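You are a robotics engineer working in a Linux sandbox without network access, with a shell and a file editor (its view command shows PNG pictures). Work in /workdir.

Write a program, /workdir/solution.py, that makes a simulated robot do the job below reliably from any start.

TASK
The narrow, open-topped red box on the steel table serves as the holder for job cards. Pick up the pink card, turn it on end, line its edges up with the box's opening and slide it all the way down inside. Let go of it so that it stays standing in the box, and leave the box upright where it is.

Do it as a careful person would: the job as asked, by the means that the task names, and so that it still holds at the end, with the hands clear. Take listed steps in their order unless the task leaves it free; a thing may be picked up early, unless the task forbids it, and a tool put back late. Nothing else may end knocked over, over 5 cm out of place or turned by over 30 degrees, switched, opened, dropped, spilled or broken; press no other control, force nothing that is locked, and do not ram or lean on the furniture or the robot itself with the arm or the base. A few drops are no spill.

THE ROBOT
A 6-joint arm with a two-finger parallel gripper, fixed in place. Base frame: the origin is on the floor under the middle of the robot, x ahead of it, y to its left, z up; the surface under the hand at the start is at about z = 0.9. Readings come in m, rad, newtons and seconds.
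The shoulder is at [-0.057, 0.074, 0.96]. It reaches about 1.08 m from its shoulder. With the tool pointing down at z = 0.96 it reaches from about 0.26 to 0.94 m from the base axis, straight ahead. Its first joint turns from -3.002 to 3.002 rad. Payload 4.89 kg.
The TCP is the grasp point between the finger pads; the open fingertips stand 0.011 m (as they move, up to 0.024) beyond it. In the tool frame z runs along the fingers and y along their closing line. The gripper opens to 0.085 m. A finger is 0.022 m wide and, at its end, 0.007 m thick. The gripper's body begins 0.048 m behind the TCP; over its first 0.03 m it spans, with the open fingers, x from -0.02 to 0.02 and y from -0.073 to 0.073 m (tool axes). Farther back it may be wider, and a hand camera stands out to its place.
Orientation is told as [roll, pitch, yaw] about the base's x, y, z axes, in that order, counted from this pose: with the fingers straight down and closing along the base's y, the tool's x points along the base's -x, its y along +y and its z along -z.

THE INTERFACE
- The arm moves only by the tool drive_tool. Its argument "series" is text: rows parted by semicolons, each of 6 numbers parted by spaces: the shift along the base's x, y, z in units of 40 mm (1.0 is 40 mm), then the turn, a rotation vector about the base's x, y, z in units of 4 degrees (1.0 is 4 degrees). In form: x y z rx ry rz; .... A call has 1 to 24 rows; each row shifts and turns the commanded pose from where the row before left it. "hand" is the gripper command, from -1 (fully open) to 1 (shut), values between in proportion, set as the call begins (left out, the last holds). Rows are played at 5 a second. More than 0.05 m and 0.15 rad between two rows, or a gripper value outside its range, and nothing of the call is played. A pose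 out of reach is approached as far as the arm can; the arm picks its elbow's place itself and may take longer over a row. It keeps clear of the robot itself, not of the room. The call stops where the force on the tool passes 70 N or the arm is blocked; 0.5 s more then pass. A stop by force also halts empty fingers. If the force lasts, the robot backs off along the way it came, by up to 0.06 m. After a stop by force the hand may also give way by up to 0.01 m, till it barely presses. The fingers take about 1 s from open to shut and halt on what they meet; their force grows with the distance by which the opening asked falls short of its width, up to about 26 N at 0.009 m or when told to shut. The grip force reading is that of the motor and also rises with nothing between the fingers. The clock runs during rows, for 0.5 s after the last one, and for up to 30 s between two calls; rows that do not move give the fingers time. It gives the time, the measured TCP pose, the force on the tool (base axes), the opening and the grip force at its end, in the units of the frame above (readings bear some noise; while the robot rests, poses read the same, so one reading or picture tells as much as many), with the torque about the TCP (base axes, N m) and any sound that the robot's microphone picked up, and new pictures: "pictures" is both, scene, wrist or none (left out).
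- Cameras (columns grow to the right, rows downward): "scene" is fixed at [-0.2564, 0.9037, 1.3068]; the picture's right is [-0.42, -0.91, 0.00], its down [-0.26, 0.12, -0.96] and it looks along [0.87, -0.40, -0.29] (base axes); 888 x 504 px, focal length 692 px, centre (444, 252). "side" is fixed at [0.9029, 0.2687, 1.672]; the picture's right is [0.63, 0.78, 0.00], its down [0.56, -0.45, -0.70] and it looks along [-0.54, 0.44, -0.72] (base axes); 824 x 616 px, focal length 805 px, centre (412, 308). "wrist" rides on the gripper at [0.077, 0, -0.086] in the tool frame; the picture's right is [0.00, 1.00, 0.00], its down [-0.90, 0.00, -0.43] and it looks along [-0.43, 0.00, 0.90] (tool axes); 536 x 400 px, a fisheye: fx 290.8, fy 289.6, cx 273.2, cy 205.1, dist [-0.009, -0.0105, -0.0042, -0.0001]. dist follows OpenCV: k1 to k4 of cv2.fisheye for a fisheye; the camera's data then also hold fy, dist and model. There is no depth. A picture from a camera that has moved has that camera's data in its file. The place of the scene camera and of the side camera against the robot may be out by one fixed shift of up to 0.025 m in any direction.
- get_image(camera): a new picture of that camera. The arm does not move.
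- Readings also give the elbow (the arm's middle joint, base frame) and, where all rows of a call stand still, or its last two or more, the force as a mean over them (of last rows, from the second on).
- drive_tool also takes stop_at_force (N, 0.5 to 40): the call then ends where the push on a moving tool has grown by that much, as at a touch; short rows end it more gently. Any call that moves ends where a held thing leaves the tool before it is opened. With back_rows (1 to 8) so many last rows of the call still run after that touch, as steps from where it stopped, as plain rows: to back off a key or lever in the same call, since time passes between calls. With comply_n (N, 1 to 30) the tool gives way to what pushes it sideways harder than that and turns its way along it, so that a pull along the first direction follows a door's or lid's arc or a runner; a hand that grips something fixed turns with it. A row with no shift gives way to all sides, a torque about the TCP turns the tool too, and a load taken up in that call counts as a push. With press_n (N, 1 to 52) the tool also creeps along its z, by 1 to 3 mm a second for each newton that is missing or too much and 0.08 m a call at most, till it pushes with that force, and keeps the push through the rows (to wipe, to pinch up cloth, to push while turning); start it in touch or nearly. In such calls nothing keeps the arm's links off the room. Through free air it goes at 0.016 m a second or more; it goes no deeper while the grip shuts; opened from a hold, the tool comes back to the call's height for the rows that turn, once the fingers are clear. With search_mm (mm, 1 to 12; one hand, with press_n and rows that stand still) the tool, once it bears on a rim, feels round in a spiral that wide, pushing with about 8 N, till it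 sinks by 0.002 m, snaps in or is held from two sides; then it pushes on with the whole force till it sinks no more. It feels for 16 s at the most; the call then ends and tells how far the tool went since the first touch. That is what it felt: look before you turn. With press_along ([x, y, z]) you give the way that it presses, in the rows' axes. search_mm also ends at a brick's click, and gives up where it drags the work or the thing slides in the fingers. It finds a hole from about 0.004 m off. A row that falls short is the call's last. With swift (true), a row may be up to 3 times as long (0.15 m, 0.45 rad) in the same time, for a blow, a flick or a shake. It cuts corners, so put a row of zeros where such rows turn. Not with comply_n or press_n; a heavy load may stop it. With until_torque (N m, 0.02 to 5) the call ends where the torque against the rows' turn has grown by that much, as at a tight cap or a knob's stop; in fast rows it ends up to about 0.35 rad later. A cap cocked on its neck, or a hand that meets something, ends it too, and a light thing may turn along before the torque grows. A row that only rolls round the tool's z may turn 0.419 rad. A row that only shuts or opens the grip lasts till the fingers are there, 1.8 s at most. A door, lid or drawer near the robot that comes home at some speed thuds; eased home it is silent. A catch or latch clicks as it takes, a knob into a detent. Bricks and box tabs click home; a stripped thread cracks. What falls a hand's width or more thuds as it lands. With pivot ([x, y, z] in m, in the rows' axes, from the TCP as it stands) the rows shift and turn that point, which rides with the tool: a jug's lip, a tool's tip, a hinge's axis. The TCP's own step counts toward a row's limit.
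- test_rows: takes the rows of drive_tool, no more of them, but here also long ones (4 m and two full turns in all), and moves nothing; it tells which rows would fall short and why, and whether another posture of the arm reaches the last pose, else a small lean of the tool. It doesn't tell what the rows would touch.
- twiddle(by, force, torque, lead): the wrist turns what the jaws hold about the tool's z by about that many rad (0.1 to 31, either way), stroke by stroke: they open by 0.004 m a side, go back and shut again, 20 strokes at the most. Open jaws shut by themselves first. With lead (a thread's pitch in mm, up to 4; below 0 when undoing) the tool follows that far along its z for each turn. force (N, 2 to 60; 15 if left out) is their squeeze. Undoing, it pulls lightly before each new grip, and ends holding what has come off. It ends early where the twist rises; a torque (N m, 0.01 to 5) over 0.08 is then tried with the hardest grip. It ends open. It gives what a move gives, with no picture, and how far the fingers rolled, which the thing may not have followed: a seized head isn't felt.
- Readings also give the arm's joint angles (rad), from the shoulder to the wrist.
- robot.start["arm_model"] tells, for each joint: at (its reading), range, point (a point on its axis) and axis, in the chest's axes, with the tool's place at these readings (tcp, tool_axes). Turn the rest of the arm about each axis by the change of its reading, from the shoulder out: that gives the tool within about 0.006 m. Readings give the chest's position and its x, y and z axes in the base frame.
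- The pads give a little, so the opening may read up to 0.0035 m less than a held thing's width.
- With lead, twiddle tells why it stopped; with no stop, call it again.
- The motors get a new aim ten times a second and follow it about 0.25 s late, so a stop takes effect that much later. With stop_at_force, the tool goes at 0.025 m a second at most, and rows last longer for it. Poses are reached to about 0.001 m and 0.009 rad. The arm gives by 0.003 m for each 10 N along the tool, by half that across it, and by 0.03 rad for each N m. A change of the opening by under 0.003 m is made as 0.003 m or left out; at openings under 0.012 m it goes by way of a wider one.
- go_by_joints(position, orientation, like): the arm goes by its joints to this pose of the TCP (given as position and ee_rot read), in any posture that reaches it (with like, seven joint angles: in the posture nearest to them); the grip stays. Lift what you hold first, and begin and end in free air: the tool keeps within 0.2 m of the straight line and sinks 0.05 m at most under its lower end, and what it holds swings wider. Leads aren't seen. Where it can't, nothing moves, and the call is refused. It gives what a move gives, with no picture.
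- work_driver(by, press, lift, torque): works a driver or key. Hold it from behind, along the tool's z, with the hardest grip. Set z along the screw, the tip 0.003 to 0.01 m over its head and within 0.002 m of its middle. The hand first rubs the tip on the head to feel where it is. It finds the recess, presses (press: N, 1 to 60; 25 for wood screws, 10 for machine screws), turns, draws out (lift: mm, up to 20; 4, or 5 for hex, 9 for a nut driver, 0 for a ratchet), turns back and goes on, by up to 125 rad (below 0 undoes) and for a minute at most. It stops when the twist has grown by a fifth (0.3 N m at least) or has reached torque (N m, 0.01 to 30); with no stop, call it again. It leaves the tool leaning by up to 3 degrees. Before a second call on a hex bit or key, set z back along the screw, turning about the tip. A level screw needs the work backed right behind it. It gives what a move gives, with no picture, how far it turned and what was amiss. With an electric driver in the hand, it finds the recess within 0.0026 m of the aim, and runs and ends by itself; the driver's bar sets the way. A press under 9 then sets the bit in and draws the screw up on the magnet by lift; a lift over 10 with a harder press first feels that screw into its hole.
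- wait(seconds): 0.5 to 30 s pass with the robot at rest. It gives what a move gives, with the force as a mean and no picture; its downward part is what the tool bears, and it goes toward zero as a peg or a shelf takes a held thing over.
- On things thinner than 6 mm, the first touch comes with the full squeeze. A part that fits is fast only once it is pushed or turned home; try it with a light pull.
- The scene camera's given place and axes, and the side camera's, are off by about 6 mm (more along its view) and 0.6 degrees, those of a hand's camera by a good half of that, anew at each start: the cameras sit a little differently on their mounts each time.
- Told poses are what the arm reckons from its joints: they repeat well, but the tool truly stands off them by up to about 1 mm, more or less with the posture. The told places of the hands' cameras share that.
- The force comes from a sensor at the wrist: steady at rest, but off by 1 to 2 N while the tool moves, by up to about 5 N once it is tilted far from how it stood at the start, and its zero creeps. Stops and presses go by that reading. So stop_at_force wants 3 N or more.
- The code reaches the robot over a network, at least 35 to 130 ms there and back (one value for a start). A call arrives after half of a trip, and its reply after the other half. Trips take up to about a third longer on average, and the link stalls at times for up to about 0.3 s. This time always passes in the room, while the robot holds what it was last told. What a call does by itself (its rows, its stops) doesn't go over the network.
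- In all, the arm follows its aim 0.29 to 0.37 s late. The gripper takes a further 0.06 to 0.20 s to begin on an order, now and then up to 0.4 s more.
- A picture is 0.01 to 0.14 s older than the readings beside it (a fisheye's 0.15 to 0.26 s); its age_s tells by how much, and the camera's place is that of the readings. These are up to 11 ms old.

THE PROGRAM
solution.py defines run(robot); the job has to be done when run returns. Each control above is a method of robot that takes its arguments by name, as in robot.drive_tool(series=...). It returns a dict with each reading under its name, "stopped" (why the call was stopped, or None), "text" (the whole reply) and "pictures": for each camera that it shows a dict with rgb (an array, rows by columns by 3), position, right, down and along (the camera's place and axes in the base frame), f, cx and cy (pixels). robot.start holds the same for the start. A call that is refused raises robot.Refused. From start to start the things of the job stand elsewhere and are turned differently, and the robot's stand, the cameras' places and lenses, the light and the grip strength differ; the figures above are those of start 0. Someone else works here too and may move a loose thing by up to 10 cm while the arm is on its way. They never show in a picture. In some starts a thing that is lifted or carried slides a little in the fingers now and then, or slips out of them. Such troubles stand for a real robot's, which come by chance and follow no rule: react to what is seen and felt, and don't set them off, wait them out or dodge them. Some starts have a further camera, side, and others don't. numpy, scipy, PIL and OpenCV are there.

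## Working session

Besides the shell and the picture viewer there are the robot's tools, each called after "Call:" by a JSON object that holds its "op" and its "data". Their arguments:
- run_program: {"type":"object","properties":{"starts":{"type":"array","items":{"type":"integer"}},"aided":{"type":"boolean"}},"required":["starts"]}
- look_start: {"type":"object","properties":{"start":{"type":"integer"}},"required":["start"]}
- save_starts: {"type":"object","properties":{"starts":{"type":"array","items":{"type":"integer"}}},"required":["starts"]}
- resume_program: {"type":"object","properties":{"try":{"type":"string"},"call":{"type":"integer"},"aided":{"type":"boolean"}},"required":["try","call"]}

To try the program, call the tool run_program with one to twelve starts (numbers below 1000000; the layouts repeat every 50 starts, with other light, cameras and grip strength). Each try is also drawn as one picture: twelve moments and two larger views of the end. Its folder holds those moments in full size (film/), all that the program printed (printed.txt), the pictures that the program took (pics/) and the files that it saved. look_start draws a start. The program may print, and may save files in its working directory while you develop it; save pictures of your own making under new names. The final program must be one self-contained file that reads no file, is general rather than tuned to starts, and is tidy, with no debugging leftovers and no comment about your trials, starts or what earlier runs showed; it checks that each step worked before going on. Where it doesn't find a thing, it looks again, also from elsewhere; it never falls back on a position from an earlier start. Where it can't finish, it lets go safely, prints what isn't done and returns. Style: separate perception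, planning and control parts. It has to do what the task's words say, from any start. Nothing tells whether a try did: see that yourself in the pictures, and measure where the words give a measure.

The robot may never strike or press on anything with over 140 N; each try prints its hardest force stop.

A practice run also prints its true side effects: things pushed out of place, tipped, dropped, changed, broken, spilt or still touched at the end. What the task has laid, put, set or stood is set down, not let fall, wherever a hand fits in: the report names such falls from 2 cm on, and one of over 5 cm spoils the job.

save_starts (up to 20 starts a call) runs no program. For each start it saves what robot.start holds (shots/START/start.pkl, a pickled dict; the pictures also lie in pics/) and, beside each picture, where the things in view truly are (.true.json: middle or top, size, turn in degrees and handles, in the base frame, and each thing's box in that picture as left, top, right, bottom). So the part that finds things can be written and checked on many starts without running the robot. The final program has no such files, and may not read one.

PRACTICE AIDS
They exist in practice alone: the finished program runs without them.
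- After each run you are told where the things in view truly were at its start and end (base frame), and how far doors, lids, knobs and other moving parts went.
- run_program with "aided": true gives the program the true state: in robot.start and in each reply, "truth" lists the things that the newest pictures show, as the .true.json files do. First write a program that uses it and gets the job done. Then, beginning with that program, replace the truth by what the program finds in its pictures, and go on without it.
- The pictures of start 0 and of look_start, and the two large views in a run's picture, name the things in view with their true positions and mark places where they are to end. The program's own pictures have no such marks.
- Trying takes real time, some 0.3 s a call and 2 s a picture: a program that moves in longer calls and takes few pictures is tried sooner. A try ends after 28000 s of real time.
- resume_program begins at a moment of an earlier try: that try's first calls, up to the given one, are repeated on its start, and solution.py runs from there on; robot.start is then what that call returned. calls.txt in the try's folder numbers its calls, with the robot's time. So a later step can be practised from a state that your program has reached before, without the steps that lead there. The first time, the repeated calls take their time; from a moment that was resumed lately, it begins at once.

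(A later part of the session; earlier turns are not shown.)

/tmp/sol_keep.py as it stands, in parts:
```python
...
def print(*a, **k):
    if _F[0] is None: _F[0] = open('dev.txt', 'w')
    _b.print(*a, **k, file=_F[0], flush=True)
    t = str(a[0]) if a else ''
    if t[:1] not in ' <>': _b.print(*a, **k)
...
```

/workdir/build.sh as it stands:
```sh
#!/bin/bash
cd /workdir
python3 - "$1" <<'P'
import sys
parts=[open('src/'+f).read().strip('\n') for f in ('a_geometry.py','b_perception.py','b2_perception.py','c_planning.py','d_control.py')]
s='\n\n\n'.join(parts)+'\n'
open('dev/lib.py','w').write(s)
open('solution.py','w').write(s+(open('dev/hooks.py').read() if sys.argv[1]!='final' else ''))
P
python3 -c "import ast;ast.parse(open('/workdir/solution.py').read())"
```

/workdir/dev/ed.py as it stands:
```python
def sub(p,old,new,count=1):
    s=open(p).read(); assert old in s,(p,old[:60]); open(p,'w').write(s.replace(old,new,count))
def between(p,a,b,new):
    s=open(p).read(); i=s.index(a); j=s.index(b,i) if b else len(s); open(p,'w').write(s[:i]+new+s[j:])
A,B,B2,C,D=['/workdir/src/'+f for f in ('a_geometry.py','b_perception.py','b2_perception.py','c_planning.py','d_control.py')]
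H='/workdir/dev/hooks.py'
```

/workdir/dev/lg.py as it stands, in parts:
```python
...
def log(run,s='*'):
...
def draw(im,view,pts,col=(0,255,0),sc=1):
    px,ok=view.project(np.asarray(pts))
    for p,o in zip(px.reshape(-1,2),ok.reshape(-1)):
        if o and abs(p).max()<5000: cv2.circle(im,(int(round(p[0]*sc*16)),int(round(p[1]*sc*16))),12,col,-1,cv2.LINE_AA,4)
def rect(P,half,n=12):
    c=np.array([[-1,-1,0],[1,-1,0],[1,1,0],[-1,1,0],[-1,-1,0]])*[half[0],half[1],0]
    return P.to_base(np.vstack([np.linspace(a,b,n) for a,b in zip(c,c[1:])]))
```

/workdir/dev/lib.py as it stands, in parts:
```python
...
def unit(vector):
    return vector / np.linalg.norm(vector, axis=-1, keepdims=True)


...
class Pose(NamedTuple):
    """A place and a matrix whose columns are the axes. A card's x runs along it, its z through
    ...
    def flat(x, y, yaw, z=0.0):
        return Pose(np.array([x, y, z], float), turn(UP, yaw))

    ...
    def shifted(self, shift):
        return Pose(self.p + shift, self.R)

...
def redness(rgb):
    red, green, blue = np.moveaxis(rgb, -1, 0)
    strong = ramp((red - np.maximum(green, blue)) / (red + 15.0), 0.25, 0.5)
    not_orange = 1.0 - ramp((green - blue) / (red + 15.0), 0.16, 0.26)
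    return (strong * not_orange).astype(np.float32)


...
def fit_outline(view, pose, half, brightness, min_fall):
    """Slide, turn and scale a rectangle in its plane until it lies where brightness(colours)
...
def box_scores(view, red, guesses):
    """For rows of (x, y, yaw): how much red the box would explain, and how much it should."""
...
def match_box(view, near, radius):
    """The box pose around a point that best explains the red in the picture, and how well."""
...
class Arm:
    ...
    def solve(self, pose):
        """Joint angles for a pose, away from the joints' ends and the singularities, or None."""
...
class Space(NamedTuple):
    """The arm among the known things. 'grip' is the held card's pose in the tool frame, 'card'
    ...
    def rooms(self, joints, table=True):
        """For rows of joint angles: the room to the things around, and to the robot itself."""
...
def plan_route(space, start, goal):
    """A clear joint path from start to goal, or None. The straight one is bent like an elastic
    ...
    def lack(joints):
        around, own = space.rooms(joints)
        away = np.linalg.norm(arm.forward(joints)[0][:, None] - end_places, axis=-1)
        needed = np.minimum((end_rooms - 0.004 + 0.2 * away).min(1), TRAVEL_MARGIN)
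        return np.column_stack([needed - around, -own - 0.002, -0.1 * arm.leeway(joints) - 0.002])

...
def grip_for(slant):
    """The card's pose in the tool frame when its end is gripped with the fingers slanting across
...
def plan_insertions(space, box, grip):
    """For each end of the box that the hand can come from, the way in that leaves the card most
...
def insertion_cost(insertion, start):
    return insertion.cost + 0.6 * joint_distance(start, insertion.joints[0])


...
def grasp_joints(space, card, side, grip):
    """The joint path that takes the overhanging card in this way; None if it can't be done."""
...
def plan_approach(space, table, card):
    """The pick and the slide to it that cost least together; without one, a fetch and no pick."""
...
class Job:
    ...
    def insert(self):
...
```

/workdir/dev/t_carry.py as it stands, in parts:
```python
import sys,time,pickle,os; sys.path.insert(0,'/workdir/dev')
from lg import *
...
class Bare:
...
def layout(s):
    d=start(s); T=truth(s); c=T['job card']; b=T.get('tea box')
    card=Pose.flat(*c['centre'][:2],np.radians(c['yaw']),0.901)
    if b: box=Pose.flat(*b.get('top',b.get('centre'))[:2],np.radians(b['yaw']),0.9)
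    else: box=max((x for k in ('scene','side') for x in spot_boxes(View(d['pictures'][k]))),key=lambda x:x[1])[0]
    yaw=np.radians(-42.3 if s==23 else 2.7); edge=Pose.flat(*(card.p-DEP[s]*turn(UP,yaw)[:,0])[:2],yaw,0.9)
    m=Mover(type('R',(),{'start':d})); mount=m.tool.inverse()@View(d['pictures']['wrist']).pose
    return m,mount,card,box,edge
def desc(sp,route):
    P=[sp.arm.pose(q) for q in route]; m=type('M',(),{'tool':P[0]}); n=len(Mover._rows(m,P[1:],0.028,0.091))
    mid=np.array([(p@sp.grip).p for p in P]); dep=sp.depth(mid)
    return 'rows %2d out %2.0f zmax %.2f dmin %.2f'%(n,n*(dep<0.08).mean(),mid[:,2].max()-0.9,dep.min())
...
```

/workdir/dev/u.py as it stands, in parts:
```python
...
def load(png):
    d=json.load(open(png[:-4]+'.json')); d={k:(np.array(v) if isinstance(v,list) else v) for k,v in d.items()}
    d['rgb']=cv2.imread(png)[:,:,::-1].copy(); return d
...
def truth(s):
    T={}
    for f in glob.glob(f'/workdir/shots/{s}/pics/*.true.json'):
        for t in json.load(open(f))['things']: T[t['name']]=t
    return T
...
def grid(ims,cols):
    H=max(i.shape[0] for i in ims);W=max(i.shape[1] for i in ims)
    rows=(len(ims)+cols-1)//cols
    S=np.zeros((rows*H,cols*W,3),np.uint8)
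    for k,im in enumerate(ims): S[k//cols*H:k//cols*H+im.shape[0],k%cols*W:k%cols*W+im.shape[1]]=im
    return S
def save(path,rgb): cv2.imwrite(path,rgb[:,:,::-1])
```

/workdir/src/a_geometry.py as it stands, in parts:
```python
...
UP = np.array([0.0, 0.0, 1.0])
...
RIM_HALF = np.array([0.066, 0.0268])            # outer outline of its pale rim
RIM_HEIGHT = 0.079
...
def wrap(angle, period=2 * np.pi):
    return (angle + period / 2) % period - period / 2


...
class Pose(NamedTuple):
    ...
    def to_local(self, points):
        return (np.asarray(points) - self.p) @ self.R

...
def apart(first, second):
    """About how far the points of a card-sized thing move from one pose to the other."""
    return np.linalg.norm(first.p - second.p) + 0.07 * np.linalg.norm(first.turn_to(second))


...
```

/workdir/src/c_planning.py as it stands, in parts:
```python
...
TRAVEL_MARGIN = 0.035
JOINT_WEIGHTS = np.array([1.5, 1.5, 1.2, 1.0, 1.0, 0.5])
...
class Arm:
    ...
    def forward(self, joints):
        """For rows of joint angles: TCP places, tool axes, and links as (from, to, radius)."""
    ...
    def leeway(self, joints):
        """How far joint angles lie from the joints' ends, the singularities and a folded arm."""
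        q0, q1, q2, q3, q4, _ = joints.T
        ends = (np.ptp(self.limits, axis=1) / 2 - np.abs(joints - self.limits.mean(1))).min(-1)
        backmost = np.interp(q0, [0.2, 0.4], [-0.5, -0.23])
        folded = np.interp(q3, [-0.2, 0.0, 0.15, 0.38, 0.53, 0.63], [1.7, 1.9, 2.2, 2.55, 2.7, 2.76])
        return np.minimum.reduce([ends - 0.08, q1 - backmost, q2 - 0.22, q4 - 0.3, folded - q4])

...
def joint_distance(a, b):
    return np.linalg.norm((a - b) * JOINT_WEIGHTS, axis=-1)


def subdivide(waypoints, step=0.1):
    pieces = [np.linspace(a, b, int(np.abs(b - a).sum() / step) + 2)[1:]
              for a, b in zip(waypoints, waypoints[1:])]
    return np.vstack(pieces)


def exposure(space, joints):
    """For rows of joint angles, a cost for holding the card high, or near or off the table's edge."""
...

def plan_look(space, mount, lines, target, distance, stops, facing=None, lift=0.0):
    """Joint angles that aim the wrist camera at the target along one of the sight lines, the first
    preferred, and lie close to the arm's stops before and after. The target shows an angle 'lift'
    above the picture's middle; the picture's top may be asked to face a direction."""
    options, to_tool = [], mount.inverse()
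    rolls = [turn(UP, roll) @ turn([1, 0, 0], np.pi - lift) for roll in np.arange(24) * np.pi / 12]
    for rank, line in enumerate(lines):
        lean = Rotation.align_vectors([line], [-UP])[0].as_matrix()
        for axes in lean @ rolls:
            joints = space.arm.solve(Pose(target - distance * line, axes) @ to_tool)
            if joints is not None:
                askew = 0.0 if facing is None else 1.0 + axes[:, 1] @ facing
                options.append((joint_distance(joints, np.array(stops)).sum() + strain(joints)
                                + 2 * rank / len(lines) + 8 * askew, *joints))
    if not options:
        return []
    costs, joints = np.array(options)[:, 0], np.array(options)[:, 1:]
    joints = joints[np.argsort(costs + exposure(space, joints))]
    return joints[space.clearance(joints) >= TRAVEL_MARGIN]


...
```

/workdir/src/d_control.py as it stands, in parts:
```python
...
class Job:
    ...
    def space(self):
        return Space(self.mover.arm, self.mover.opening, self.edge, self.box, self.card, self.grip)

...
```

```bash
cd /workdir; diff /tmp/src_bak2/c_planning.py src/c_planning.py; diff /tmp/src_bak2/d_control.py src/d_control.py
```

```text
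13a14
> JOINT_WEIGHTS = np.array([1.5, 1.5, 1.2, 1.0, 1.0, 0.5])
78,80c79,87
<         inside = (np.abs(joints - self.limits.mean(1)) < np.ptp(self.limits, axis=1) / 2 - 0.08).all()
<         off_mast = q1 > (-0.23 if q0 > 0.3 else -0.5)
<         return joints if inside and off_mast and q2 > 0.22 and 0.3 < q4 < 2.8 else None
---
>         return joints if self.leeway(joints) > 0 else None
> 
>     def leeway(self, joints):
>         """How far joint angles lie from the joints' ends, the singularities and a folded arm."""
>         q0, q1, q2, q3, q4, _ = joints.T
>         ends = (np.ptp(self.limits, axis=1) / 2 - np.abs(joints - self.limits.mean(1))).min(-1)
>         backmost = np.interp(q0, [0.2, 0.4], [-0.5, -0.23])
>         folded = np.interp(q3, [-0.2, 0.0, 0.15, 0.38, 0.53, 0.63], [1.7, 1.9, 2.2, 2.55, 2.7, 2.76])
>         return np.minimum.reduce([ends - 0.08, q1 - backmost, q2 - 0.22, q4 - 0.3, folded - q4])
144,145c151,152
<     def clearance(self, joints, table=True):
<         """For rows of joint angles, the room to the things around; -1 if the arm meets itself."""
---
>     def rooms(self, joints, table=True):
>         """For rows of joint angles: the room to the things around, and to the robot itself."""
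168,171c175,180
<         joints = np.atleast_2d(joints)
<         folded = np.interp(joints[:, 3], [-0.2, 0.0, 0.15, 0.38, 0.53, 0.63], [1.7, 1.9, 2.2, 2.55, 2.7, 2.76])
<         free = (own > 0.016) & (stand.min(1) > 0.05) & (joints[:, 4] < folded)
<         return np.where(free, (room - radii).min(1), -1.0)
---
>         return (room - radii).min(1), np.minimum(own - 0.016, stand.min(1) - 0.05)
> 
>     def clearance(self, joints, table=True):
>         """The room to the things around; -1 where the arm meets itself."""
>         around, own = self.rooms(joints, table)
>         return np.where(own > 0, around, -1.0)
180c189
<     return np.linalg.norm((a - b) * [1.5, 1.5, 1.2, 1.0, 1.0, 0.5], axis=-1)
---
>     return np.linalg.norm((a - b) * JOINT_WEIGHTS, axis=-1)
192c201
<         return np.zeros(len(np.atleast_2d(joints)))
---
>         return np.zeros(len(joints))
195c204
<     return 30 * np.maximum(0.13 - space.depth(middles), 0) + 8 * (middles[:, 2] - TABLE_Z)
---
>     return 30 * np.maximum(0.15 - space.depth(middles), 0) + 8 * (middles[:, 2] - TABLE_Z)
198,262c207,243
< def arcs(space, start, goal):
<     """Joint paths on which the held card's middle follows a curve in over the table, while the
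<     hand turns as on the direct path, or with the wrist unfolded on the way."""
<     arm, grip = space.arm, space.grip
<     ends = np.array([(arm.pose(joints) @ grip).p for joints in (start, goal)])
<     s = np.linspace(0, 1, 25)[1:-1, None]
<     for unfold in (0.0, 0.3, 0.6):
<         turning = start + s * (goal - start)
<         turning[:, 4:5] += unfold * np.sin(np.pi * s ** 0.7) * (np.pi / 2 - turning[:, 4:5])
<         _, axes, _ = arm.forward(turning)
<         for depth, height in itertools.product((0.05, 0.16, 0.26), (0.11, 0.16, 0.22, 0.3)):
<             knots = np.array([[0.9, 0.1], [0.3, 0.7]]) @ ends
<             knots += np.maximum(depth - space.depth(knots), 0)[:, None] * space.edge.R[:, 0]
<             knots[:, 2] = TABLE_Z + np.array([height, max(height, 0.2)])
<             middles = ((1 - s) ** 3 * ends[0] + 3 * s * (1 - s) * ((1 - s) * knots[0] + s * knots[1])
<                        + s ** 3 * ends[1])
<             path = arm.solve_path([Pose(p - R @ grip.p, R) for p, R in zip(middles, axes)])
<             if path is not None and np.abs(np.diff([start, *path, goal], axis=0)).max() < 0.7:
<                 yield [start, *path, goal]
< 
< 
< def direct_ways(space, start, goal):
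<     """Joint paths that go straight to the goal, rising first or last or not at all."""
<     inward = np.zeros(3) if space.edge is None else space.edge.R[:, 0]
<     shifts = [height * UP + depth * inward for height in (0.05, 0.1, 0.18) for depth in (0.0, 0.08)]
< 
<     def near(joints):
<         raised = (space.arm.solve(space.arm.pose(joints).shifted(shift)) for shift in shifts)
<         return [joints] + [q for q in raised if q is not None and np.abs(q - joints).max() < 1.0]
< 
<     ways = [[start, a, b, goal] for a, b in itertools.product(near(start), near(goal))]
<     return ways if space.grip is None else ways + list(arcs(space, start, goal))
< 
< 
< def detours(space, start, goal):
<     """Joint paths by way of postures scattered round the direct one."""
<     noise = np.random.default_rng(0).normal(size=(150, 6)) * [0.3, 0.3, 0.3, 0.5, 0.4, 0.3]
<     middles = np.clip((start + goal) / 2 + noise,
<                       [-2.5, 0.0, 0.4, 0.0, 0.5, -2.9], [2.5, 1.2, 2.4, 3.2, 2.6, 2.9])
<     ways = itertools.cycle(way for way in direct_ways(space, start, goal) if len(way) == 4)
<     return [[*way[:2], middle, *way[2:]] for middle, way in zip(middles, ways)]
< 
< 
< def is_clear(space, path):
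<     """Whether a joint path keeps its margin, which may be smaller near a tight start or end."""
<     room = space.clearance(path)
<     places, _, _ = space.arm.forward(path)
<     needed = np.minimum.reduce([
<         np.full(len(path), TRAVEL_MARGIN),
<         room[0] - 0.003 + 0.2 * np.linalg.norm(places - places[0], axis=1),
<         room[-1] - 0.003 + 0.2 * np.linalg.norm(places - places[-1], axis=1)])
<     return (room >= needed).all() and room[5:].min(initial=0) >= 0
< 
< 
< def plan_routes(space, start, goals):
<     """Clear joint paths from start to the goals, the best first; early goals are preferred."""
<     for candidates in (direct_ways, detours):
<         rated = []
<         for rank, goal in enumerate(goals):
<             for waypoints in candidates(space, start, goal):
<                 path = subdivide(waypoints)
<                 cost = joint_distance(path[1:], path[:-1]) @ (1 + exposure(space, path[1:]))
<                 rated.append((cost + 0.4 * rank, path))
<         paths = (path for _, path in sorted(rated, key=lambda entry: entry[0]))
<         yield from (path for path in paths if is_clear(space, path))
---
> def plan_route(space, start, goal):
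>     """A clear joint path from start to goal, or None. The straight one is bent like an elastic
>     band until it keeps its margin, which may be smaller near a tight start or goal."""
>     arm, count = space.arm, 20
>     ends = np.array([start, goal])
>     end_places, end_rooms = arm.forward(ends)[0], space.rooms(ends)[0]
> 
>     def lack(joints):
>         around, own = space.rooms(joints)
>         away = np.linalg.norm(arm.forward(joints)[0][:, None] - end_places, axis=-1)
>         needed = np.minimum((end_rooms - 0.004 + 0.2 * away).min(1), TRAVEL_MARGIN)
>         return np.column_stack([needed - around, -own - 0.002, -0.1 * arm.leeway(joints) - 0.002])
> 
>     def band_cost(flat, stiffness):
>         inner = flat.reshape(count, 6)
>         probes = (inner + 1e-4 * np.eye(7, 6, -1)[:, None]).reshape(-1, 6)
>         local = (stiffness * (np.maximum(lack(probes) + 0.004, 0) ** 2).sum(1)
>                  + 2 * exposure(space, probes)).reshape(7, count) / count
>         steps = np.diff([start, *inner, goal], axis=0) * JOINT_WEIGHTS
>         tension = count / max(joint_distance(start, goal), 0.3)
>         slope = (local[1:] - local[0]).T / 1e-4 - 2 * tension * np.diff(steps, axis=0) * JOINT_WEIGHTS
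>         return local[0].sum() + tension * (steps ** 2).sum(), slope.ravel()
> 
>     straight = subdivide(ends)
>     if space.grip is None and lack(straight).max() <= 0:
>         return straight
>     share = np.linspace(0, 1, count + 2)[1:-1, None]
>     unfold = np.pi / 2 - ends[:, 4].mean()
>     for bow in (np.zeros(6), [0, -0.3, 0, 0, 0.7 * unfold, 0], [0, -0.6, 0.2, 0, 0, 0]):
>         flat = (start + share * (goal - start) + np.sin(np.pi * share) * bow).ravel()
>         for stiffness in (2e4, 4e5):
>             flat = optimize.minimize(band_cost, flat, (stiffness,), "L-BFGS-B", jac=True,
>                                      options={"maxfun": 70}).x
>         path = subdivide([start, *flat.reshape(count, 6), goal])
>         if lack(path).max() <= 0:
>             return path
>     return None
134,137c134,138
<         """Go to one of the joint goals by a clear route."""
<         for route in itertools.islice(plan_routes(self.space, self.mover.joints, goals[:8]), 12):
<             poses = [self.mover.arm.pose(joints) for joints in route]
<             if self.mover.can_follow(poses):
---
>         """Go to the first of the joint goals that a clear route leads to."""
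>         for goal in goals[:5]:
>             route = plan_route(self.space, self.mover.joints, goal)
>             poses = [] if route is None else [self.mover.arm.pose(joints) for joints in route]
>             if poses and self.mover.can_follow(poses):
```

```bash
cd /workdir; cat > dev/t_c3.py <<'E'
import sys; sys.path.insert(0,'/workdir/dev')
from t_carry import *
import lib
np.set_printoptions(precision=3,suppress=True,linewidth=200)
import pickle,os
if not os.path.exists('/tmp/cases.pkl'):
    cases=[]
    for s in range(30):
        m,mount,card,box,edge=layout(s); arm=m.arm; sp=Space(arm,0.048,edge,box,card)
        p,sl=plan_approach(sp,Bare(),card)
        g=grip_for(p.slant); sp=Space(arm,0.0,edge,box,None,g); q=grasp_joints(sp,p.card,p.side,g)[-1]
        ins=min(plan_insertions(sp,box,g),key=lambda i:insertion_cost(i,q))
        P=ins.poses[0]; P=P.shifted(-0.07*unit(P.R[:,2]*[1,1,0])); goal=arm.solve(P)
        cases.append((s,tuple(edge),tuple(box),tuple(g),q,goal,ins.joints[0]))
    pickle.dump(cases,open('/tmp/cases.pkl','wb'))
cases=pickle.load(open('/tmp/cases.pkl','rb'))
def case(s):
    _,edge,box,g,q,goal,hover=cases[s]; m,*_=layout(s)
    return Space(m.arm,0.0,Pose(*edge),Pose(*box),None,Pose(*g)),q,goal,hover
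if __name__=='__main__':
  for s in eval(sys.argv[1]):
    sp,q,goal,hover=case(s)
    t0=time.process_time(); r=plan_route(sp,q,goal) if goal is not None else None
    print(s,'q',q,'goal',goal,goal is not None and np.array(sp.rooms(np.array([q,goal]))).ravel(),'|',desc(sp,r) if r is not None else 'NONE','%.1fs'%(time.process_time()-t0))
E
python - <<'E'
import sys; sys.path.insert(0,'/workdir/dev')
from ed import *
sub(C,"""        if lack(path).max() <= 0:
            return path
    return None""","""        if lack(path).max() <= 0:
            return path
        print(lack(path).max(0), lack(path).argmax(0), len(path), lack(flat.reshape(count,6)).max(0))
    return None""")
E
./build.sh dev; python dev/t_c3.py "range(8)"
```

```text
[ 0.004 -0.009 -0.014] [70 14  0] 76 [-0.004 -0.009 -0.021]
[ 0.018 -0.013 -0.014] [66  9  0] 71 [-0.004 -0.013 -0.024]
[ 0.    -0.009 -0.014] [71 15  0] 79 [-0.004 -0.009 -0.021]
0 q [ 1.429  0.823  1.2    0.453  2.528 -1.571] goal [ 0.714  0.793  1.06   2.913  1.28  -0.239] [0.062 0.028 0.011 0.031] | NONE 3.4s
[ 0.006 -0.003 -0.01 ] [80 17 86] 87 [-0.004 -0.004 -0.017]
[ 0.02  -0.002 -0.01 ] [88 18 91] 92 [-0.004 -0.004 -0.021]
[ 0.01  -0.002 -0.01 ] [87 22 90] 91 [-0.004 -0.004 -0.02 ]
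1 q [ 1.376  0.556  1.685  0.67   2.58  -1.571] goal [0.788 0.912 0.304 0.649 2.068 2.603] [0.062 0.028 0.008 0.03 ] | NONE 3.4s
[ 0.018 -0.003 -0.009] [68 22  0] 71 [-0.004 -0.004 -0.017]
[ 0.021 -0.004 -0.009] [69 14  0] 72 [-0.004 -0.004 -0.019]
[ 0.021 -0.004 -0.009] [69 17  0] 72 [-0.004 -0.004 -0.017]
2 q [ 1.427  0.876  1.101  0.406  2.53  -1.571] goal [1.05  0.819 0.923 2.628 1.949 0.667] [0.062 0.028 0.011 0.033] | NONE 3.5s
[ 0.01  -0.004 -0.012] [57 14  0] 66 [-0.004 -0.004 -0.019]
[ 0.014 -0.007 -0.013] [67 13  0] 72 [-0.004 -0.007 -0.021]
[ 0.025 -0.004 -0.013] [69 21  0] 73 [-0.004 -0.004 -0.019]
3 q [ 1.424  0.835  1.179  0.443  2.533 -1.571] goal [0.672 0.654 1.075 2.463 1.513 0.04 ] [0.062 0.028 0.01  0.034] | NONE 3.8s
[ 0.029 -0.003 -0.017] [67 24  0] 70 [-0.004 -0.004 -0.021]
[ 0.017 -0.003 -0.017] [63 20  0] 69 [-0.004 -0.004 -0.021]
[ 0.028 -0.003 -0.017] [65 22  0] 68 [-0.004 -0.004 -0.02 ]
4 q [ 1.422  0.782  1.278  0.489  2.535 -1.571] goal [0.768 0.565 1.158 2.165 2.179 0.774] [0.062 0.028 0.01  0.027] | NONE 3.3s
[ 0.021 -0.003 -0.017] [71 25  4] 75 [-0.004 -0.004 -0.017]
[ 0.007 -0.003 -0.018] [ 2 27  4] 74 [-0.004 -0.004 -0.018]
[ 0.021 -0.003 -0.017] [72 27  4] 76 [-0.004 -0.004 -0.017]
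5 q [ 1.371  0.514  1.757  0.7    2.586 -1.571] goal [1.223 0.051 1.82  2.217 2.234 0.936] [0.061 0.028 0.008 0.025] | NONE 3.3s
[ 0.026 -0.027 -0.046] [84 10 10] 87 [-0.004 -0.027 -0.046]
[ 0.022 -0.027 -0.046] [84 10 72] 87 [-0.004 -0.027 -0.048]
[ 0.025 -0.026 -0.044] [85 14 14] 88 [-0.004 -0.026 -0.044]
6 q [-1.719  0.177  2.269  0.876  0.929  1.571] goal [0.849 0.341 1.539 2.539 1.926 0.526] [0.063 0.028 0.026 0.034] | NONE 3.4s
[ 0.03  -0.003 -0.016] [70 26  4] 73 [-0.004 -0.004 -0.016]
[ 0.028 -0.003 -0.017] [68 21  3] 71 [-0.004 -0.004 -0.017]
[ 0.007 -0.003 -0.016] [66 25  4] 71 [-0.004 -0.004 -0.016]
7 q [ 1.363  0.519  1.747  0.695  2.593 -1.571] goal [0.763 0.75  0.82  1.895 2.243 0.971] [0.062 0.028 0.008 0.024] | NONE 3.4s
```

```bash
cd /workdir; python - <<'E'
import sys; sys.path.insert(0,'/workdir/dev')
from ed import *
between(C,"def plan_route(","def plan_look(",'''def plan_route(space, start, goal):
    """A clear joint path from start to goal, or None. The straight one is bent, by a few sine waves
    to each joint, until it keeps its margin, which may be smaller near a tight start or goal."""
    arm, ends = space.arm, np.array([start, goal])
    end_places, end_rooms = arm.forward(ends)[0], space.rooms(ends)[0]
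    share = np.linspace(0, 1, 60)[:, None]
    orders = np.arange(1, 7)
    straight, waves = start + share * (goal - start), np.sin(np.pi * share * orders)
    tension = np.outer(orders, JOINT_WEIGHTS).ravel() * 2.2 / max(joint_distance(start, goal), 0.3) ** 0.5

    def lack(joints):
        around, own = space.rooms(joints)
        away = np.linalg.norm(arm.forward(joints)[0][:, None] - end_places, axis=-1)
        needed = np.minimum((end_rooms - 0.008 + 0.2 * away).min(1), TRAVEL_MARGIN)
        return np.column_stack([needed - around, -own - 0.003, -0.1 * arm.leeway(joints) - 0.003])

    def faults(joints, stiffness):
        return np.column_stack([stiffness * np.maximum(lack(joints) + 0.005, 0),
                                0.15 * exposure(space, joints)])

    def residuals(bends, stiffness):
        return np.append(faults(straight + waves @ bends.reshape(-1, 6), stiffness), tension * bends)

    def slopes(bends, stiffness):
        probes = straight + waves @ bends.reshape(-1, 6) + 1e-3 * np.eye(7, 6, -1)[:, None]
        values = faults(probes.reshape(-1, 6), stiffness).reshape(7, len(share), -1)
        rows = np.einsum("jnf,nk->nfkj", (values[1:] - values[0]) / 1e-3, waves)
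        return np.vstack([rows.reshape(-1, len(bends)), np.diag(tension)])

    if space.grip is None and lack(straight).max() <= 0:
        return straight
    unfold = np.pi / 2 - ends[:, 4].mean()
    for bow in ([0, -0.3, 0, 0, 0.5 * unfold, 0], np.zeros(6), [0, -0.6, 0.2, 0, unfold, 0]):
        bends = np.append(bow, np.zeros(len(tension) - 6))
        for stiffness in (40, 300):
            bends = optimize.least_squares(residuals, bends, slopes, args=(stiffness,), ftol=1e-3,
                                           max_nfev=25).x
        path = straight + waves @ bends.reshape(-1, 6)
        if lack(subdivide(path)).max() <= 0:
            return path
        print(lack(path).max(0), lack(path).argmax(0), lack(subdivide(path)).max(0))
    return None


''')
E
./build.sh dev; python dev/t_c3.py "range(30)"
```

```text
0 q [ 1.429  0.823  1.2    0.453  2.528 -1.571] goal [ 0.714  0.793  1.06   2.913  1.28  -0.239] [0.062 0.028 0.011 0.031] | rows 47 out  2 zmax 0.18 dmin 0.02 0.7s
1 q [ 1.376  0.556  1.685  0.67   2.58  -1.571] goal [0.788 0.912 0.304 0.649 2.068 2.603] [0.062 0.028 0.008 0.03 ] | rows 65 out  4 zmax 0.17 dmin 0.02 0.6s
2 q [ 1.427  0.876  1.101  0.406  2.53  -1.571] goal [1.05  0.819 0.923 2.628 1.949 0.667] [0.062 0.028 0.011 0.033] | rows 53 out  3 zmax 0.18 dmin 0.02 0.7s
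3 q [ 1.424  0.835  1.179  0.443  2.533 -1.571] goal [0.672 0.654 1.075 2.463 1.513 0.04 ] [0.062 0.028 0.01  0.034] | rows 47 out  2 zmax 0.18 dmin 0.02 0.7s
4 q [ 1.422  0.782  1.278  0.489  2.535 -1.571] goal [0.768 0.565 1.158 2.165 2.179 0.774] [0.062 0.028 0.01  0.027] | rows 53 out  3 zmax 0.18 dmin 0.02 0.8s
5 q [ 1.371  0.514  1.757  0.7    2.586 -1.571] goal [1.223 0.051 1.82  2.217 2.234 0.936] [0.061 0.028 0.008 0.025] | rows 54 out  5 zmax 0.18 dmin 0.02 0.6s
6 q [-1.719  0.177  2.269  0.876  0.929  1.571] goal [0.849 0.341 1.539 2.539 1.926 0.526] [0.063 0.028 0.026 0.034] | rows 58 out  3 zmax 0.18 dmin 0.02 0.6s
7 q [ 1.363  0.519  1.747  0.695  2.593 -1.571] goal [0.763 0.75  0.82  1.895 2.243 0.971] [0.062 0.028 0.008 0.024] | rows 55 out  4 zmax 0.18 dmin 0.02 0.8s
8 q [ 1.287  0.542  1.709  0.68   2.67  -1.571] goal [0.667 0.209 1.722 2.64  1.789 0.351] [0.062 0.028 0.005 0.037] | rows 52 out  3 zmax 0.18 dmin 0.02 0.6s
9 q [ 1.313  0.718  1.395  0.543  2.644 -1.571] goal [ 0.794  0.417  1.41   2.393  1.072 -0.75 ] [0.062 0.028 0.006 0.028] | rows 41 out  2 zmax 0.18 dmin 0.02 0.5s
10 q [-1.713  0.304  2.093  0.826  0.923  1.571] goal [0.516 0.656 0.916 1.633 2.304 1.584] [0.063 0.028 0.026 0.021] | rows 49 out  2 zmax 0.18 dmin 0.02 0.6s
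11 q [ 1.378  0.567  1.666  0.662  2.578 -1.571] goal [ 0.932 -0.027  1.983  2.664  1.789  0.144] [0.062 0.028 0.009 0.037] | rows 48 out  3 zmax 0.18 dmin 0.02 0.8s
12 q [ 1.367  0.492  1.794  0.716  2.589 -1.571] goal [ 0.801  0.422  1.439  2.597  1.563 -0.113] [0.062 0.028 0.008 0.034] | rows 45 out  3 zmax 0.18 dmin 0.02 0.6s
13 q [ 1.399  0.682  1.462  0.573  2.558 -1.571] goal [ 0.773  0.457  1.386  2.576  1.498 -0.185] [0.062 0.028 0.009 0.033] | rows 45 out  3 zmax 0.18 dmin 0.02 0.7s
14 q [ 1.41   0.841  1.167  0.437  2.546 -1.571] goal [ 0.77   0.278  1.61   2.484  1.111 -0.683] [0.062 0.028 0.01  0.029] | rows 41 out  2 zmax 0.18 dmin 0.02 0.6s
15 q [ 1.267  0.493  1.792  0.714  2.689 -1.571] goal [1.203 0.271 1.627 2.534 1.97  0.38 ] [0.062 0.028 0.004 0.033] | rows 52 out  6 zmax 0.18 dmin 0.01 0.7s
16 q [ 1.431  0.839  1.171  0.439  2.525 -1.571] goal [ 0.521  0.573  1.147  2.17   0.967 -0.969] [0.062 0.028 0.011 0.027] | rows 42 out  2 zmax 0.18 dmin 0.02 0.6s
17 q [ 1.301  0.432  1.892  0.754  2.655 -1.571] goal [1.245 0.531 1.073 1.495 2.3   1.837] [0.062 0.028 0.006 0.021] | rows 59 out  5 zmax 0.19 dmin 0.02 0.7s
18 q [ 1.36   0.666  1.491  0.586  2.597 -1.571] goal [ 0.736  0.825  0.908  2.584  1.104 -0.749] [0.062 0.028 0.008 0.028] | rows 42 out  2 zmax 0.17 dmin 0.02 0.7s
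19 q [ 1.387  0.684  1.458  0.571  2.57  -1.571] goal [ 0.755  0.876  0.671  1.7    0.625 -1.817] [0.062 0.028 0.009 0.024] | rows 38 out  2 zmax 0.17 dmin 0.02 0.4s
20 q [ 1.429  0.837  1.175  0.441  2.528 -1.571] goal [0.819 0.837 0.721 1.923 2.297 1.548] [0.062 0.028 0.011 0.021] | rows 62 out  3 zmax 0.17 dmin 0.02 0.8s
21 q [ 1.322  0.747  1.342  0.518  2.635 -1.571] goal [ 0.973  0.457  1.387  2.578  1.62  -0.05 ] [0.062 0.028 0.006 0.035] | rows 44 out  2 zmax 0.18 dmin 0.02 0.8s
22 q [ 1.392  0.525  1.739  0.693  2.564 -1.571] goal [0.657 0.423 1.304 1.889 2.292 1.433] [0.062 0.028 0.009 0.022] | rows 60 out  3 zmax 0.18 dmin 0.02 0.9s
23 q [ 0.608  0.648  1.524  0.6    2.563 -1.571] goal [0.212 0.807 0.62  1.353 2.304 1.786] [0.062 0.028 0.009 0.021] | rows 58 out  3 zmax 0.17 dmin 0.02 1.0s
24 q [-1.566  0.453  1.86   0.741  0.775  1.571] goal [-0.147  0.246  1.663  2.559  1.198 -0.342] [0.063 0.028 0.025 0.03 ] | rows 54 out  3 zmax 0.18 dmin 0.02 0.6s
25 q [ 1.267  0.544  1.706  0.679  2.689 -1.571] goal [1.104 0.295 1.593 2.509 1.995 0.626] [0.062 0.028 0.004 0.032] | rows 52 out  4 zmax 0.18 dmin 0.02 0.5s
26 q [ 1.439  0.824  1.199  0.452  2.518 -1.571] goal [ 0.612  0.386  1.49   2.606  1.473 -0.004] [0.062 0.028 0.011 0.033] | rows 47 out  2 zmax 0.18 dmin 0.02 0.9s
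27 q [ 1.376  0.518  1.749  0.697  2.581 -1.571] goal [0.9   0.395 1.461 2.511 1.935 0.33 ] [0.062 0.028 0.008 0.033] | rows 50 out  3 zmax 0.18 dmin 0.02 0.8s
28 q [-1.436  0.084  2.383  0.896  0.645  1.571] goal [-0.023  0.26   1.661  2.646  1.432 -0.259] [0.063 0.028 0.024 0.033] | rows 56 out  4 zmax 0.18 dmin 0.02 0.6s
29 q [ 1.374  0.668  1.486  0.584  2.583 -1.571] goal [1.25  0.721 0.721 1.166 2.262 2.092] [0.062 0.028 0.008 0.023] | rows 61 out  4 zmax 0.19 dmin 0.02 0.6s
```

```bash
cd /workdir; sed -i '/print(lack(path).max(0), lack(path).argmax(0)/d' src/c_planning.py; ./build.sh dev; cat dev/u.py; python - <<'E'
import sys; sys.path.insert(0,'/workdir/dev')
from t_carry import *
import collections
names=collections.defaultdict(list)
for s in range(30):
    m,mount,card,box,edge=layout(s); T=truth(s)
    for n,t in T.items():
        if n in('job card','tea box'): continue
        c=np.array(t.get('centre',t.get('top')))
        names[n].append((s,round(float(edge.to_local(c)[0]),2),round(float(c[1]),2),t.get('size'),round(c[2]-0.9,3),'top' in t))
for n,v in names.items():
    v=[x for x in v if x[1]<0.62]
    if v: print(n,len(v),'size',v[0][3],'z',v[0][4],v[0][5],'depths',sorted(x[1] for x in v)[:6])
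E
```

```text
import numpy as np, cv2, json, pickle, glob
np.set_printoptions(precision=4,suppress=True,linewidth=160)
def load(png):
    d=json.load(open(png[:-4]+'.json')); d={k:(np.array(v) if isinstance(v,list) else v) for k,v in d.items()}
    d['rgb']=cv2.imread(png)[:,:,::-1].copy(); return d
def project(p,X):
    R=np.array([p['right'],p['down'],p['along']]); c=(np.asarray(X)-p['position'])@R.T
    if 'dist' in p:
        r=np.hypot(c[...,0],c[...,1])+1e-12; t=np.arctan2(r,c[...,2]); k=p['dist']
        td=t*(1+k[0]*t**2+k[1]*t**4+k[2]*t**6+k[3]*t**8); td=np.where(t>1.3,9,td)
        return np.stack([p['cx']+p['f']*td*c[...,0]/r,p['cy']+p['fy']*td*c[...,1]/r],-1)
    z=np.where(c[...,2]>0.01,c[...,2],1e-6)
    return np.stack([p['cx']+p['f']*c[...,0]/z,p['cy']+p['f']*c[...,1]/z],-1)
def ortho(p,o,ex,ey,nx,ny):
    i,j=np.meshgrid(np.arange(nx)-(nx-1)/2,np.arange(ny)-(ny-1)/2)
    X=np.asarray(o)+i[...,None]*np.asarray(ex)+j[...,None]*np.asarray(ey)
    uv=project(p,X).astype(np.float32)
    return cv2.remap(p['rgb'],uv[...,0],uv[...,1],cv2.INTER_LINEAR)
def truth(s):
    T={}
    for f in glob.glob(f'/workdir/shots/{s}/pics/*.true.json'):
        for t in json.load(open(f))['things']: T[t['name']]=t
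    return T
def start(s): return pickle.load(open(f'/workdir/shots/{s}/start.pkl','rb'))
def grid(ims,cols):
    H=max(i.shape[0] for i in ims);W=max(i.shape[1] for i in ims)
    rows=(len(ims)+cols-1)//cols
    S=np.zeros((rows*H,cols*W,3),np.uint8)
    for k,im in enumerate(ims): S[k//cols*H:k//cols*H+im.shape[0],k%cols*W:k%cols*W+im.shape[1]]=im
    return S
def save(path,rgb): cv2.imwrite(path,rgb[:,:,::-1])
type plate 14 size [0.07, 0.04, 0.005] z 0.002 False depths [0.29, 0.3, 0.35, 0.35, 0.35, 0.36]
steel setting plate 12 size [0.25, 0.31, 0.018] z 0.009 False depths [0.19, 0.19, 0.25, 0.25, 0.26, 0.26]
vernier caliper 11 size [0.299, 0.096, 0.004] z 0.02 False depths [0.28, 0.33, 0.34, 0.34, 0.34, 0.34]
caliper slide 10 size None z 0.023 False depths [0.17, 0.23, 0.23, 0.24, 0.24, 0.24]
```

```bash
cd /workdir; python - <<'E'
import sys; sys.path.insert(0,'/workdir/dev')
from lg import *
ims=[]
for s in (50,52,61,76):
    L,_=log(20,s)
    es=[e for e in L if e['step'][-1:]==['insert']]
    for e in es[-4:]:
        im=e['pic']['rgb'].copy()
        b=e['job']['box']
        draw(im,e['view'],rect(b.shifted(RIM_HEIGHT*UP),RIM_HALF,6))
        im[e['view'].usable<0.5]=(im[e['view'].usable<0.5]*0.8).astype(np.uint8)
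        ims.append(cv2.resize(im,None,fx=0.8,fy=0.8,interpolation=cv2.INTER_AREA))
save('/tmp/a.png',grid(ims,4))
E
```

```text
(no output)
```

View /tmp/a.png

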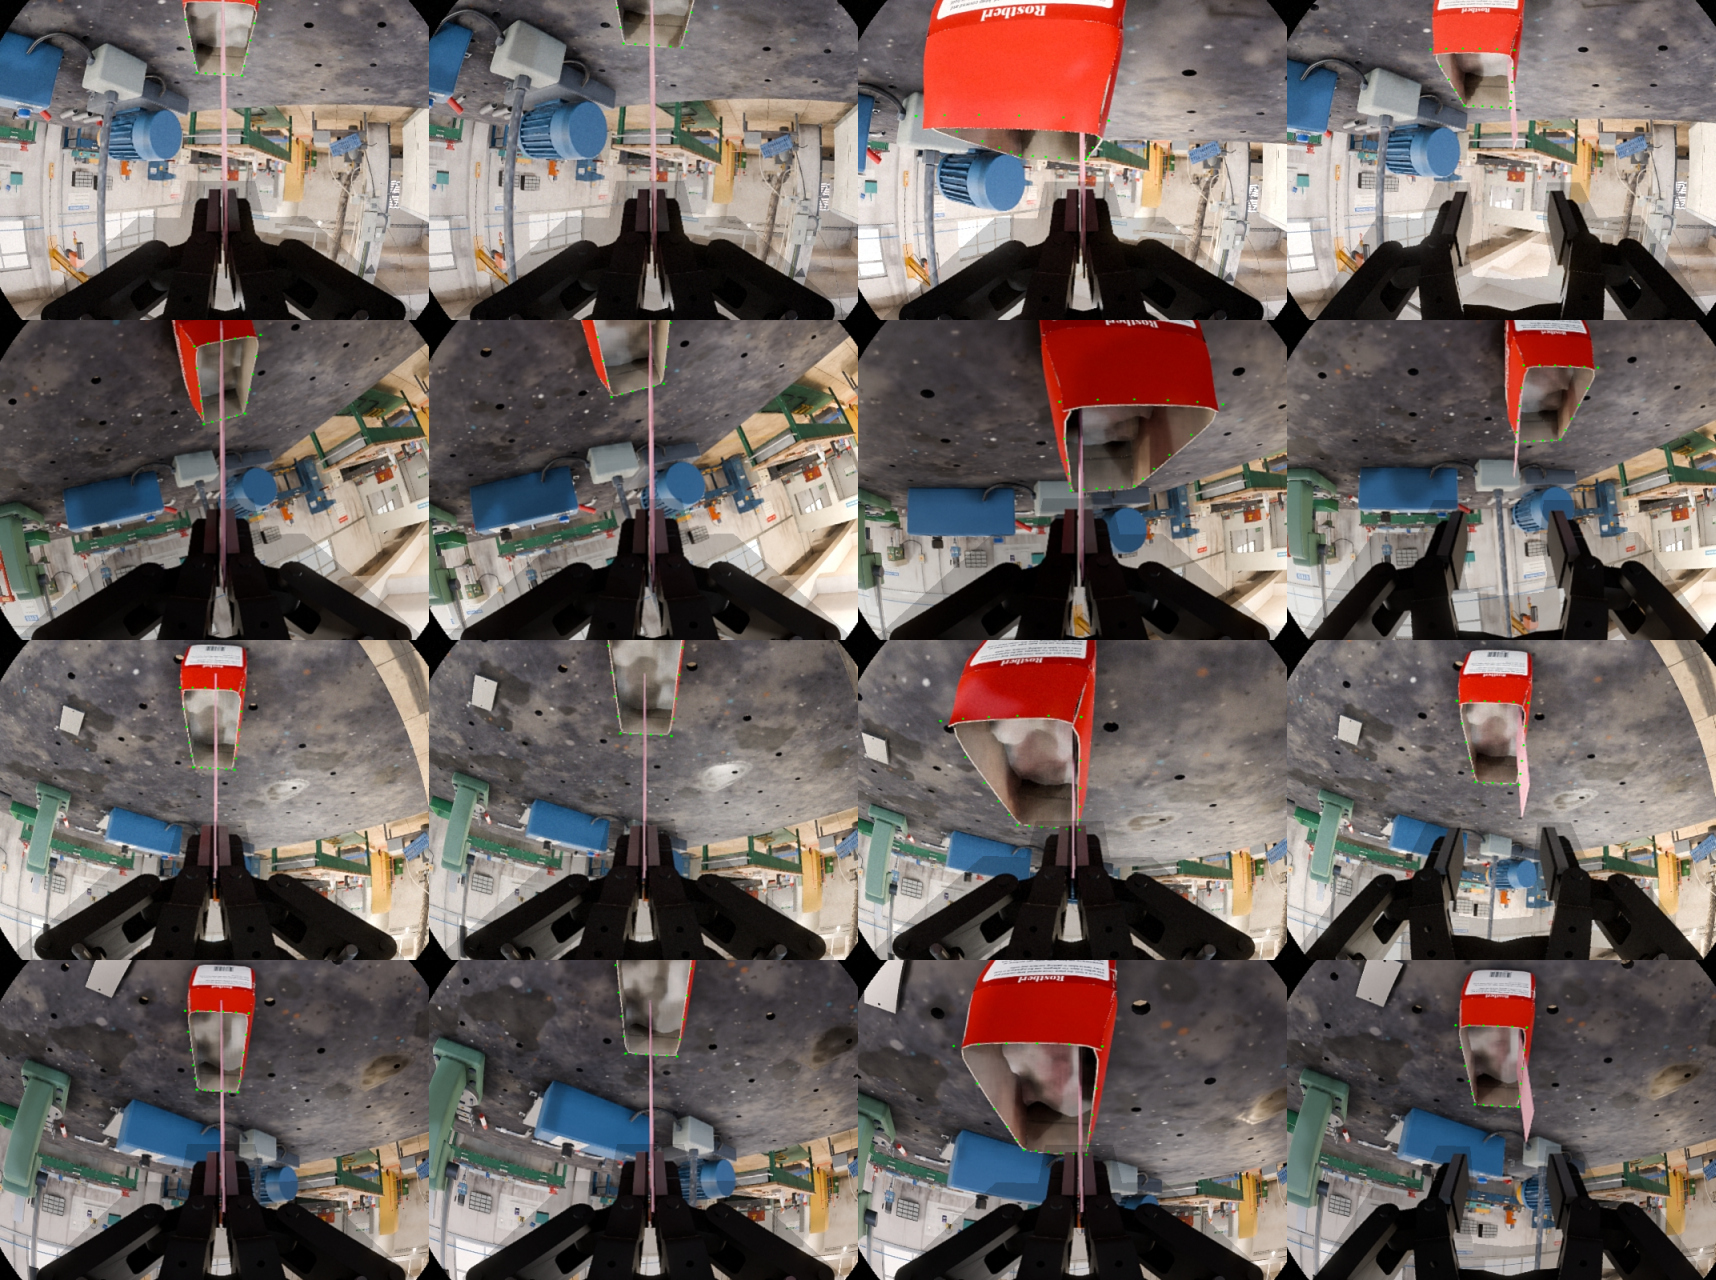

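```bash
cd /workdir; python - <<'E'
import sys; sys.path.insert(0,'/workdir/dev')
from lg import *
rng=np.random.default_rng(0)
for s in (50,52,53,55,61,69,76):
    L,_=log(20,s)
    es=[e for e in L if e['step'][-1:]==['insert']][-4:]
    b=es[0]['job']['box']
    rim=fit_outline(es[0]['view'],b.shifted(RIM_HEIGHT*UP),RIM_HALF,lambda rgb: np.log(rgb[..., 1] + 10.0), 0.08)
    wrong=[]
    for k in range(60):
        a=rng.uniform(0,6.3); r=rng.uniform(0.02,0.1); g=b@Pose.flat(r*np.cos(a),r*np.sin(a),rng.uniform(-.3,.3))
        w=fit_outline(es[0]['view'],g.shifted(RIM_HEIGHT*UP),RIM_HALF,lambda rgb: np.log(rgb[..., 1] + 10.0), 0.08)
        if apart(w.pose,g.shifted(RIM_HEIGHT*UP))<0.01: wrong.append(w.support)
    print(s,'pre: sup %.2f vis %.2f scale %.3f apart %.4f'%(rim.support,rim.visible,rim.scale,apart(rim.pose,b.shifted(RIM_HEIGHT*UP))),'wrong max %.2f'%max(wrong+[0]),end=' | ')
    v=es[2]['view']; m,q=match_box(v,b.p,0.045)
    red=cv2.GaussianBlur(redness(v.rgb),(0,0),1.0)
    def Q(P):
        sc,ex=box_scores(v,red,np.array([[*P.p[:2],P.yaw]])); return sc[0]/(ex[0]+1e-4)
    print('floor: q %.2f'%q,b.to_local(m.p)[:2],'%.1f'%np.degrees(wrap(m.yaw-b.yaw,np.pi)),'Q0 %.2f'%Q(b),[round(Q(b@Pose.flat(x,y,0)),2) for x,y in ((0,.02),(0,-.02),(0,.04),(0,-.04),(.04,0),(-.04,0))])
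E
grep -h INHAND runs/020*/dev.txt runs/018*/dev.txt | awk '{print $(NF-5),$(NF-4),$(NF-3),$(NF-2)}' | sort | uniq | head -0; for f in runs/020*/dev.txt; do echo $f; grep -E "INHAND|held thing|left the" $f | sed 's/.*INHAND/INHAND/' | tail -4; done
```

```text
50 pre: sup 0.54 vis 1.00 scale 0.800 apart 0.0229 wrong max 0.47 | floor: q 1.01 [0. 0.] -2.1 Q0 0.93 [np.float64(0.37), np.float64(0.6), np.float64(-0.29), np.float64(0.44), np.float64(1.31), np.float64(0.0)]
52 pre: sup 0.98 vis 1.00 scale 1.019 apart 0.0013 wrong max 0.51 | floor: q 1.12 [0.0069 0.0103] 14.2 Q0 0.92 [np.float64(0.38), np.float64(0.32), np.float64(0.09), np.float64(-0.26), np.float64(0.27), np.float64(0.98)]
53 pre: sup 0.98 vis 1.00 scale 0.995 apart 0.0017 wrong max 0.51 | floor: q 1.10 [0.0078 0.0072] 8.5 Q0 0.81 [np.float64(0.2), np.float64(0.24), np.float64(-0.17), np.float64(-0.39), np.float64(-0.41), np.float64(-0.7)]
55 pre: sup 0.99 vis 1.00 scale 0.964 apart 0.0004 wrong max 0.51 | floor: q 1.09 [ 0.01   -0.0045] -5.5 Q0 0.59 [np.float64(0.24), np.float64(0.03), np.float64(-0.34), np.float64(-0.26), np.float64(-0.39), np.float64(-0.28)]
61 pre: sup 0.92 vis 1.00 scale 0.988 apart 0.0008 wrong max 0.50 | floor: q 1.08 [ 0.0098 -0.0021] -0.7 Q0 0.73 [np.float64(0.27), np.float64(0.13), np.float64(-0.32), np.float64(-0.21), np.float64(-0.36), np.float64(0.38)]
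69 pre: sup 0.95 vis 1.00 scale 0.994 apart 0.0057 wrong max 0.64 | floor: q 1.07 [ 0.0091 -0.0119] -15.8 Q0 0.63 [np.float64(0.18), np.float64(0.16), np.float64(-0.36), np.float64(-0.11), np.float64(0.08), np.float64(0.44)]
76 pre: sup 0.94 vis 1.00 scale 1.014 apart 0.0015 wrong max 0.68 | floor: q 1.12 [ 0.0077 -0.0025] -6.9 Q0 0.86 [np.float64(0.34), np.float64(0.23), np.float64(-0.25), np.float64(-0.16), np.float64(-0.47), np.float64(0.56)]
runs/020_start50/dev.txt
INHAND [ 1.7 -0.3  2. ] ext 0.127
INHAND [ 1.2 -0.4  1.5] ext 0.127
INHAND [ 1.  -0.4  2.1] ext 0.127
INHAND [ 1.9 -0.8  5.6] ext 0.127
runs/020_start52/dev.txt
INHAND [ 3.7 -0.7 -0.3] ext 0.127
INHAND [ 3.8 -0.7 -0.2] ext 0.127
INHAND [ 2.8 -0.8 -0.7] ext 0.127
INHAND [ 4.5 -2.3 -5.6] ext 0.127
runs/020_start53/dev.txt
INHAND [ 0.3 -2.3  0. ] ext 0.127
INHAND [ 0.2 -2.  -0.2] ext 0.127
INHAND [ 0.5 -1.8 -0.1] ext 0.127
INHAND [ 1.3 -2.9 -3.8] ext 0.127
runs/020_start55/dev.txt
INHAND [-0.1 -6.9  0.1] ext 0.127
INHAND [ 0.6 -6.8 -0. ] ext 0.127
INHAND [ 0.6 -6.8 -0.2] ext 0.127
INHAND [  3.4 -12.1   2.3] ext 0.127
runs/020_start61/dev.txt
INHAND [ 1.1 -2.9  0.9] ext 0.127
INHAND [ 0.8 -2.9 -0.2] ext 0.127
INHAND [ 1.  -3.   0.1] ext 0.127
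INHAND [ 3.8 -6.2  2.9] ext 0.127
runs/020_start69/dev.txt
INHAND [  8.5 -10.2   0.9] ext 0.120
INHAND [ 9.  -9.4  0.2] ext 0.126
INHAND [  8.9 -10.3   0.6] ext 0.126
INHAND [ 13.2 -22.4   5.5] ext 0.126
runs/020_start70/dev.txt
    #69 t86.3 rows7 {'press_n': 15.0} [0.2995, 0.5065, 0.9241] F [-0.7, 1.1, 1.6] w 0.0483 0.0 stopped in row 4: the held thing left the tool; the commanded pose is now the measured one 
INHAND [-0.8 -0.6  0.1] ext 0.002
runs/020_start76/dev.txt
INHAND [-1.4 -4.7 -0. ] ext 0.127
INHAND [-1.2 -4.   0.6] ext 0.127
INHAND [-1.3 -4.1  0.2] ext 0.127
INHAND [ 2.  -9.9  6.5] ext 0.127
```

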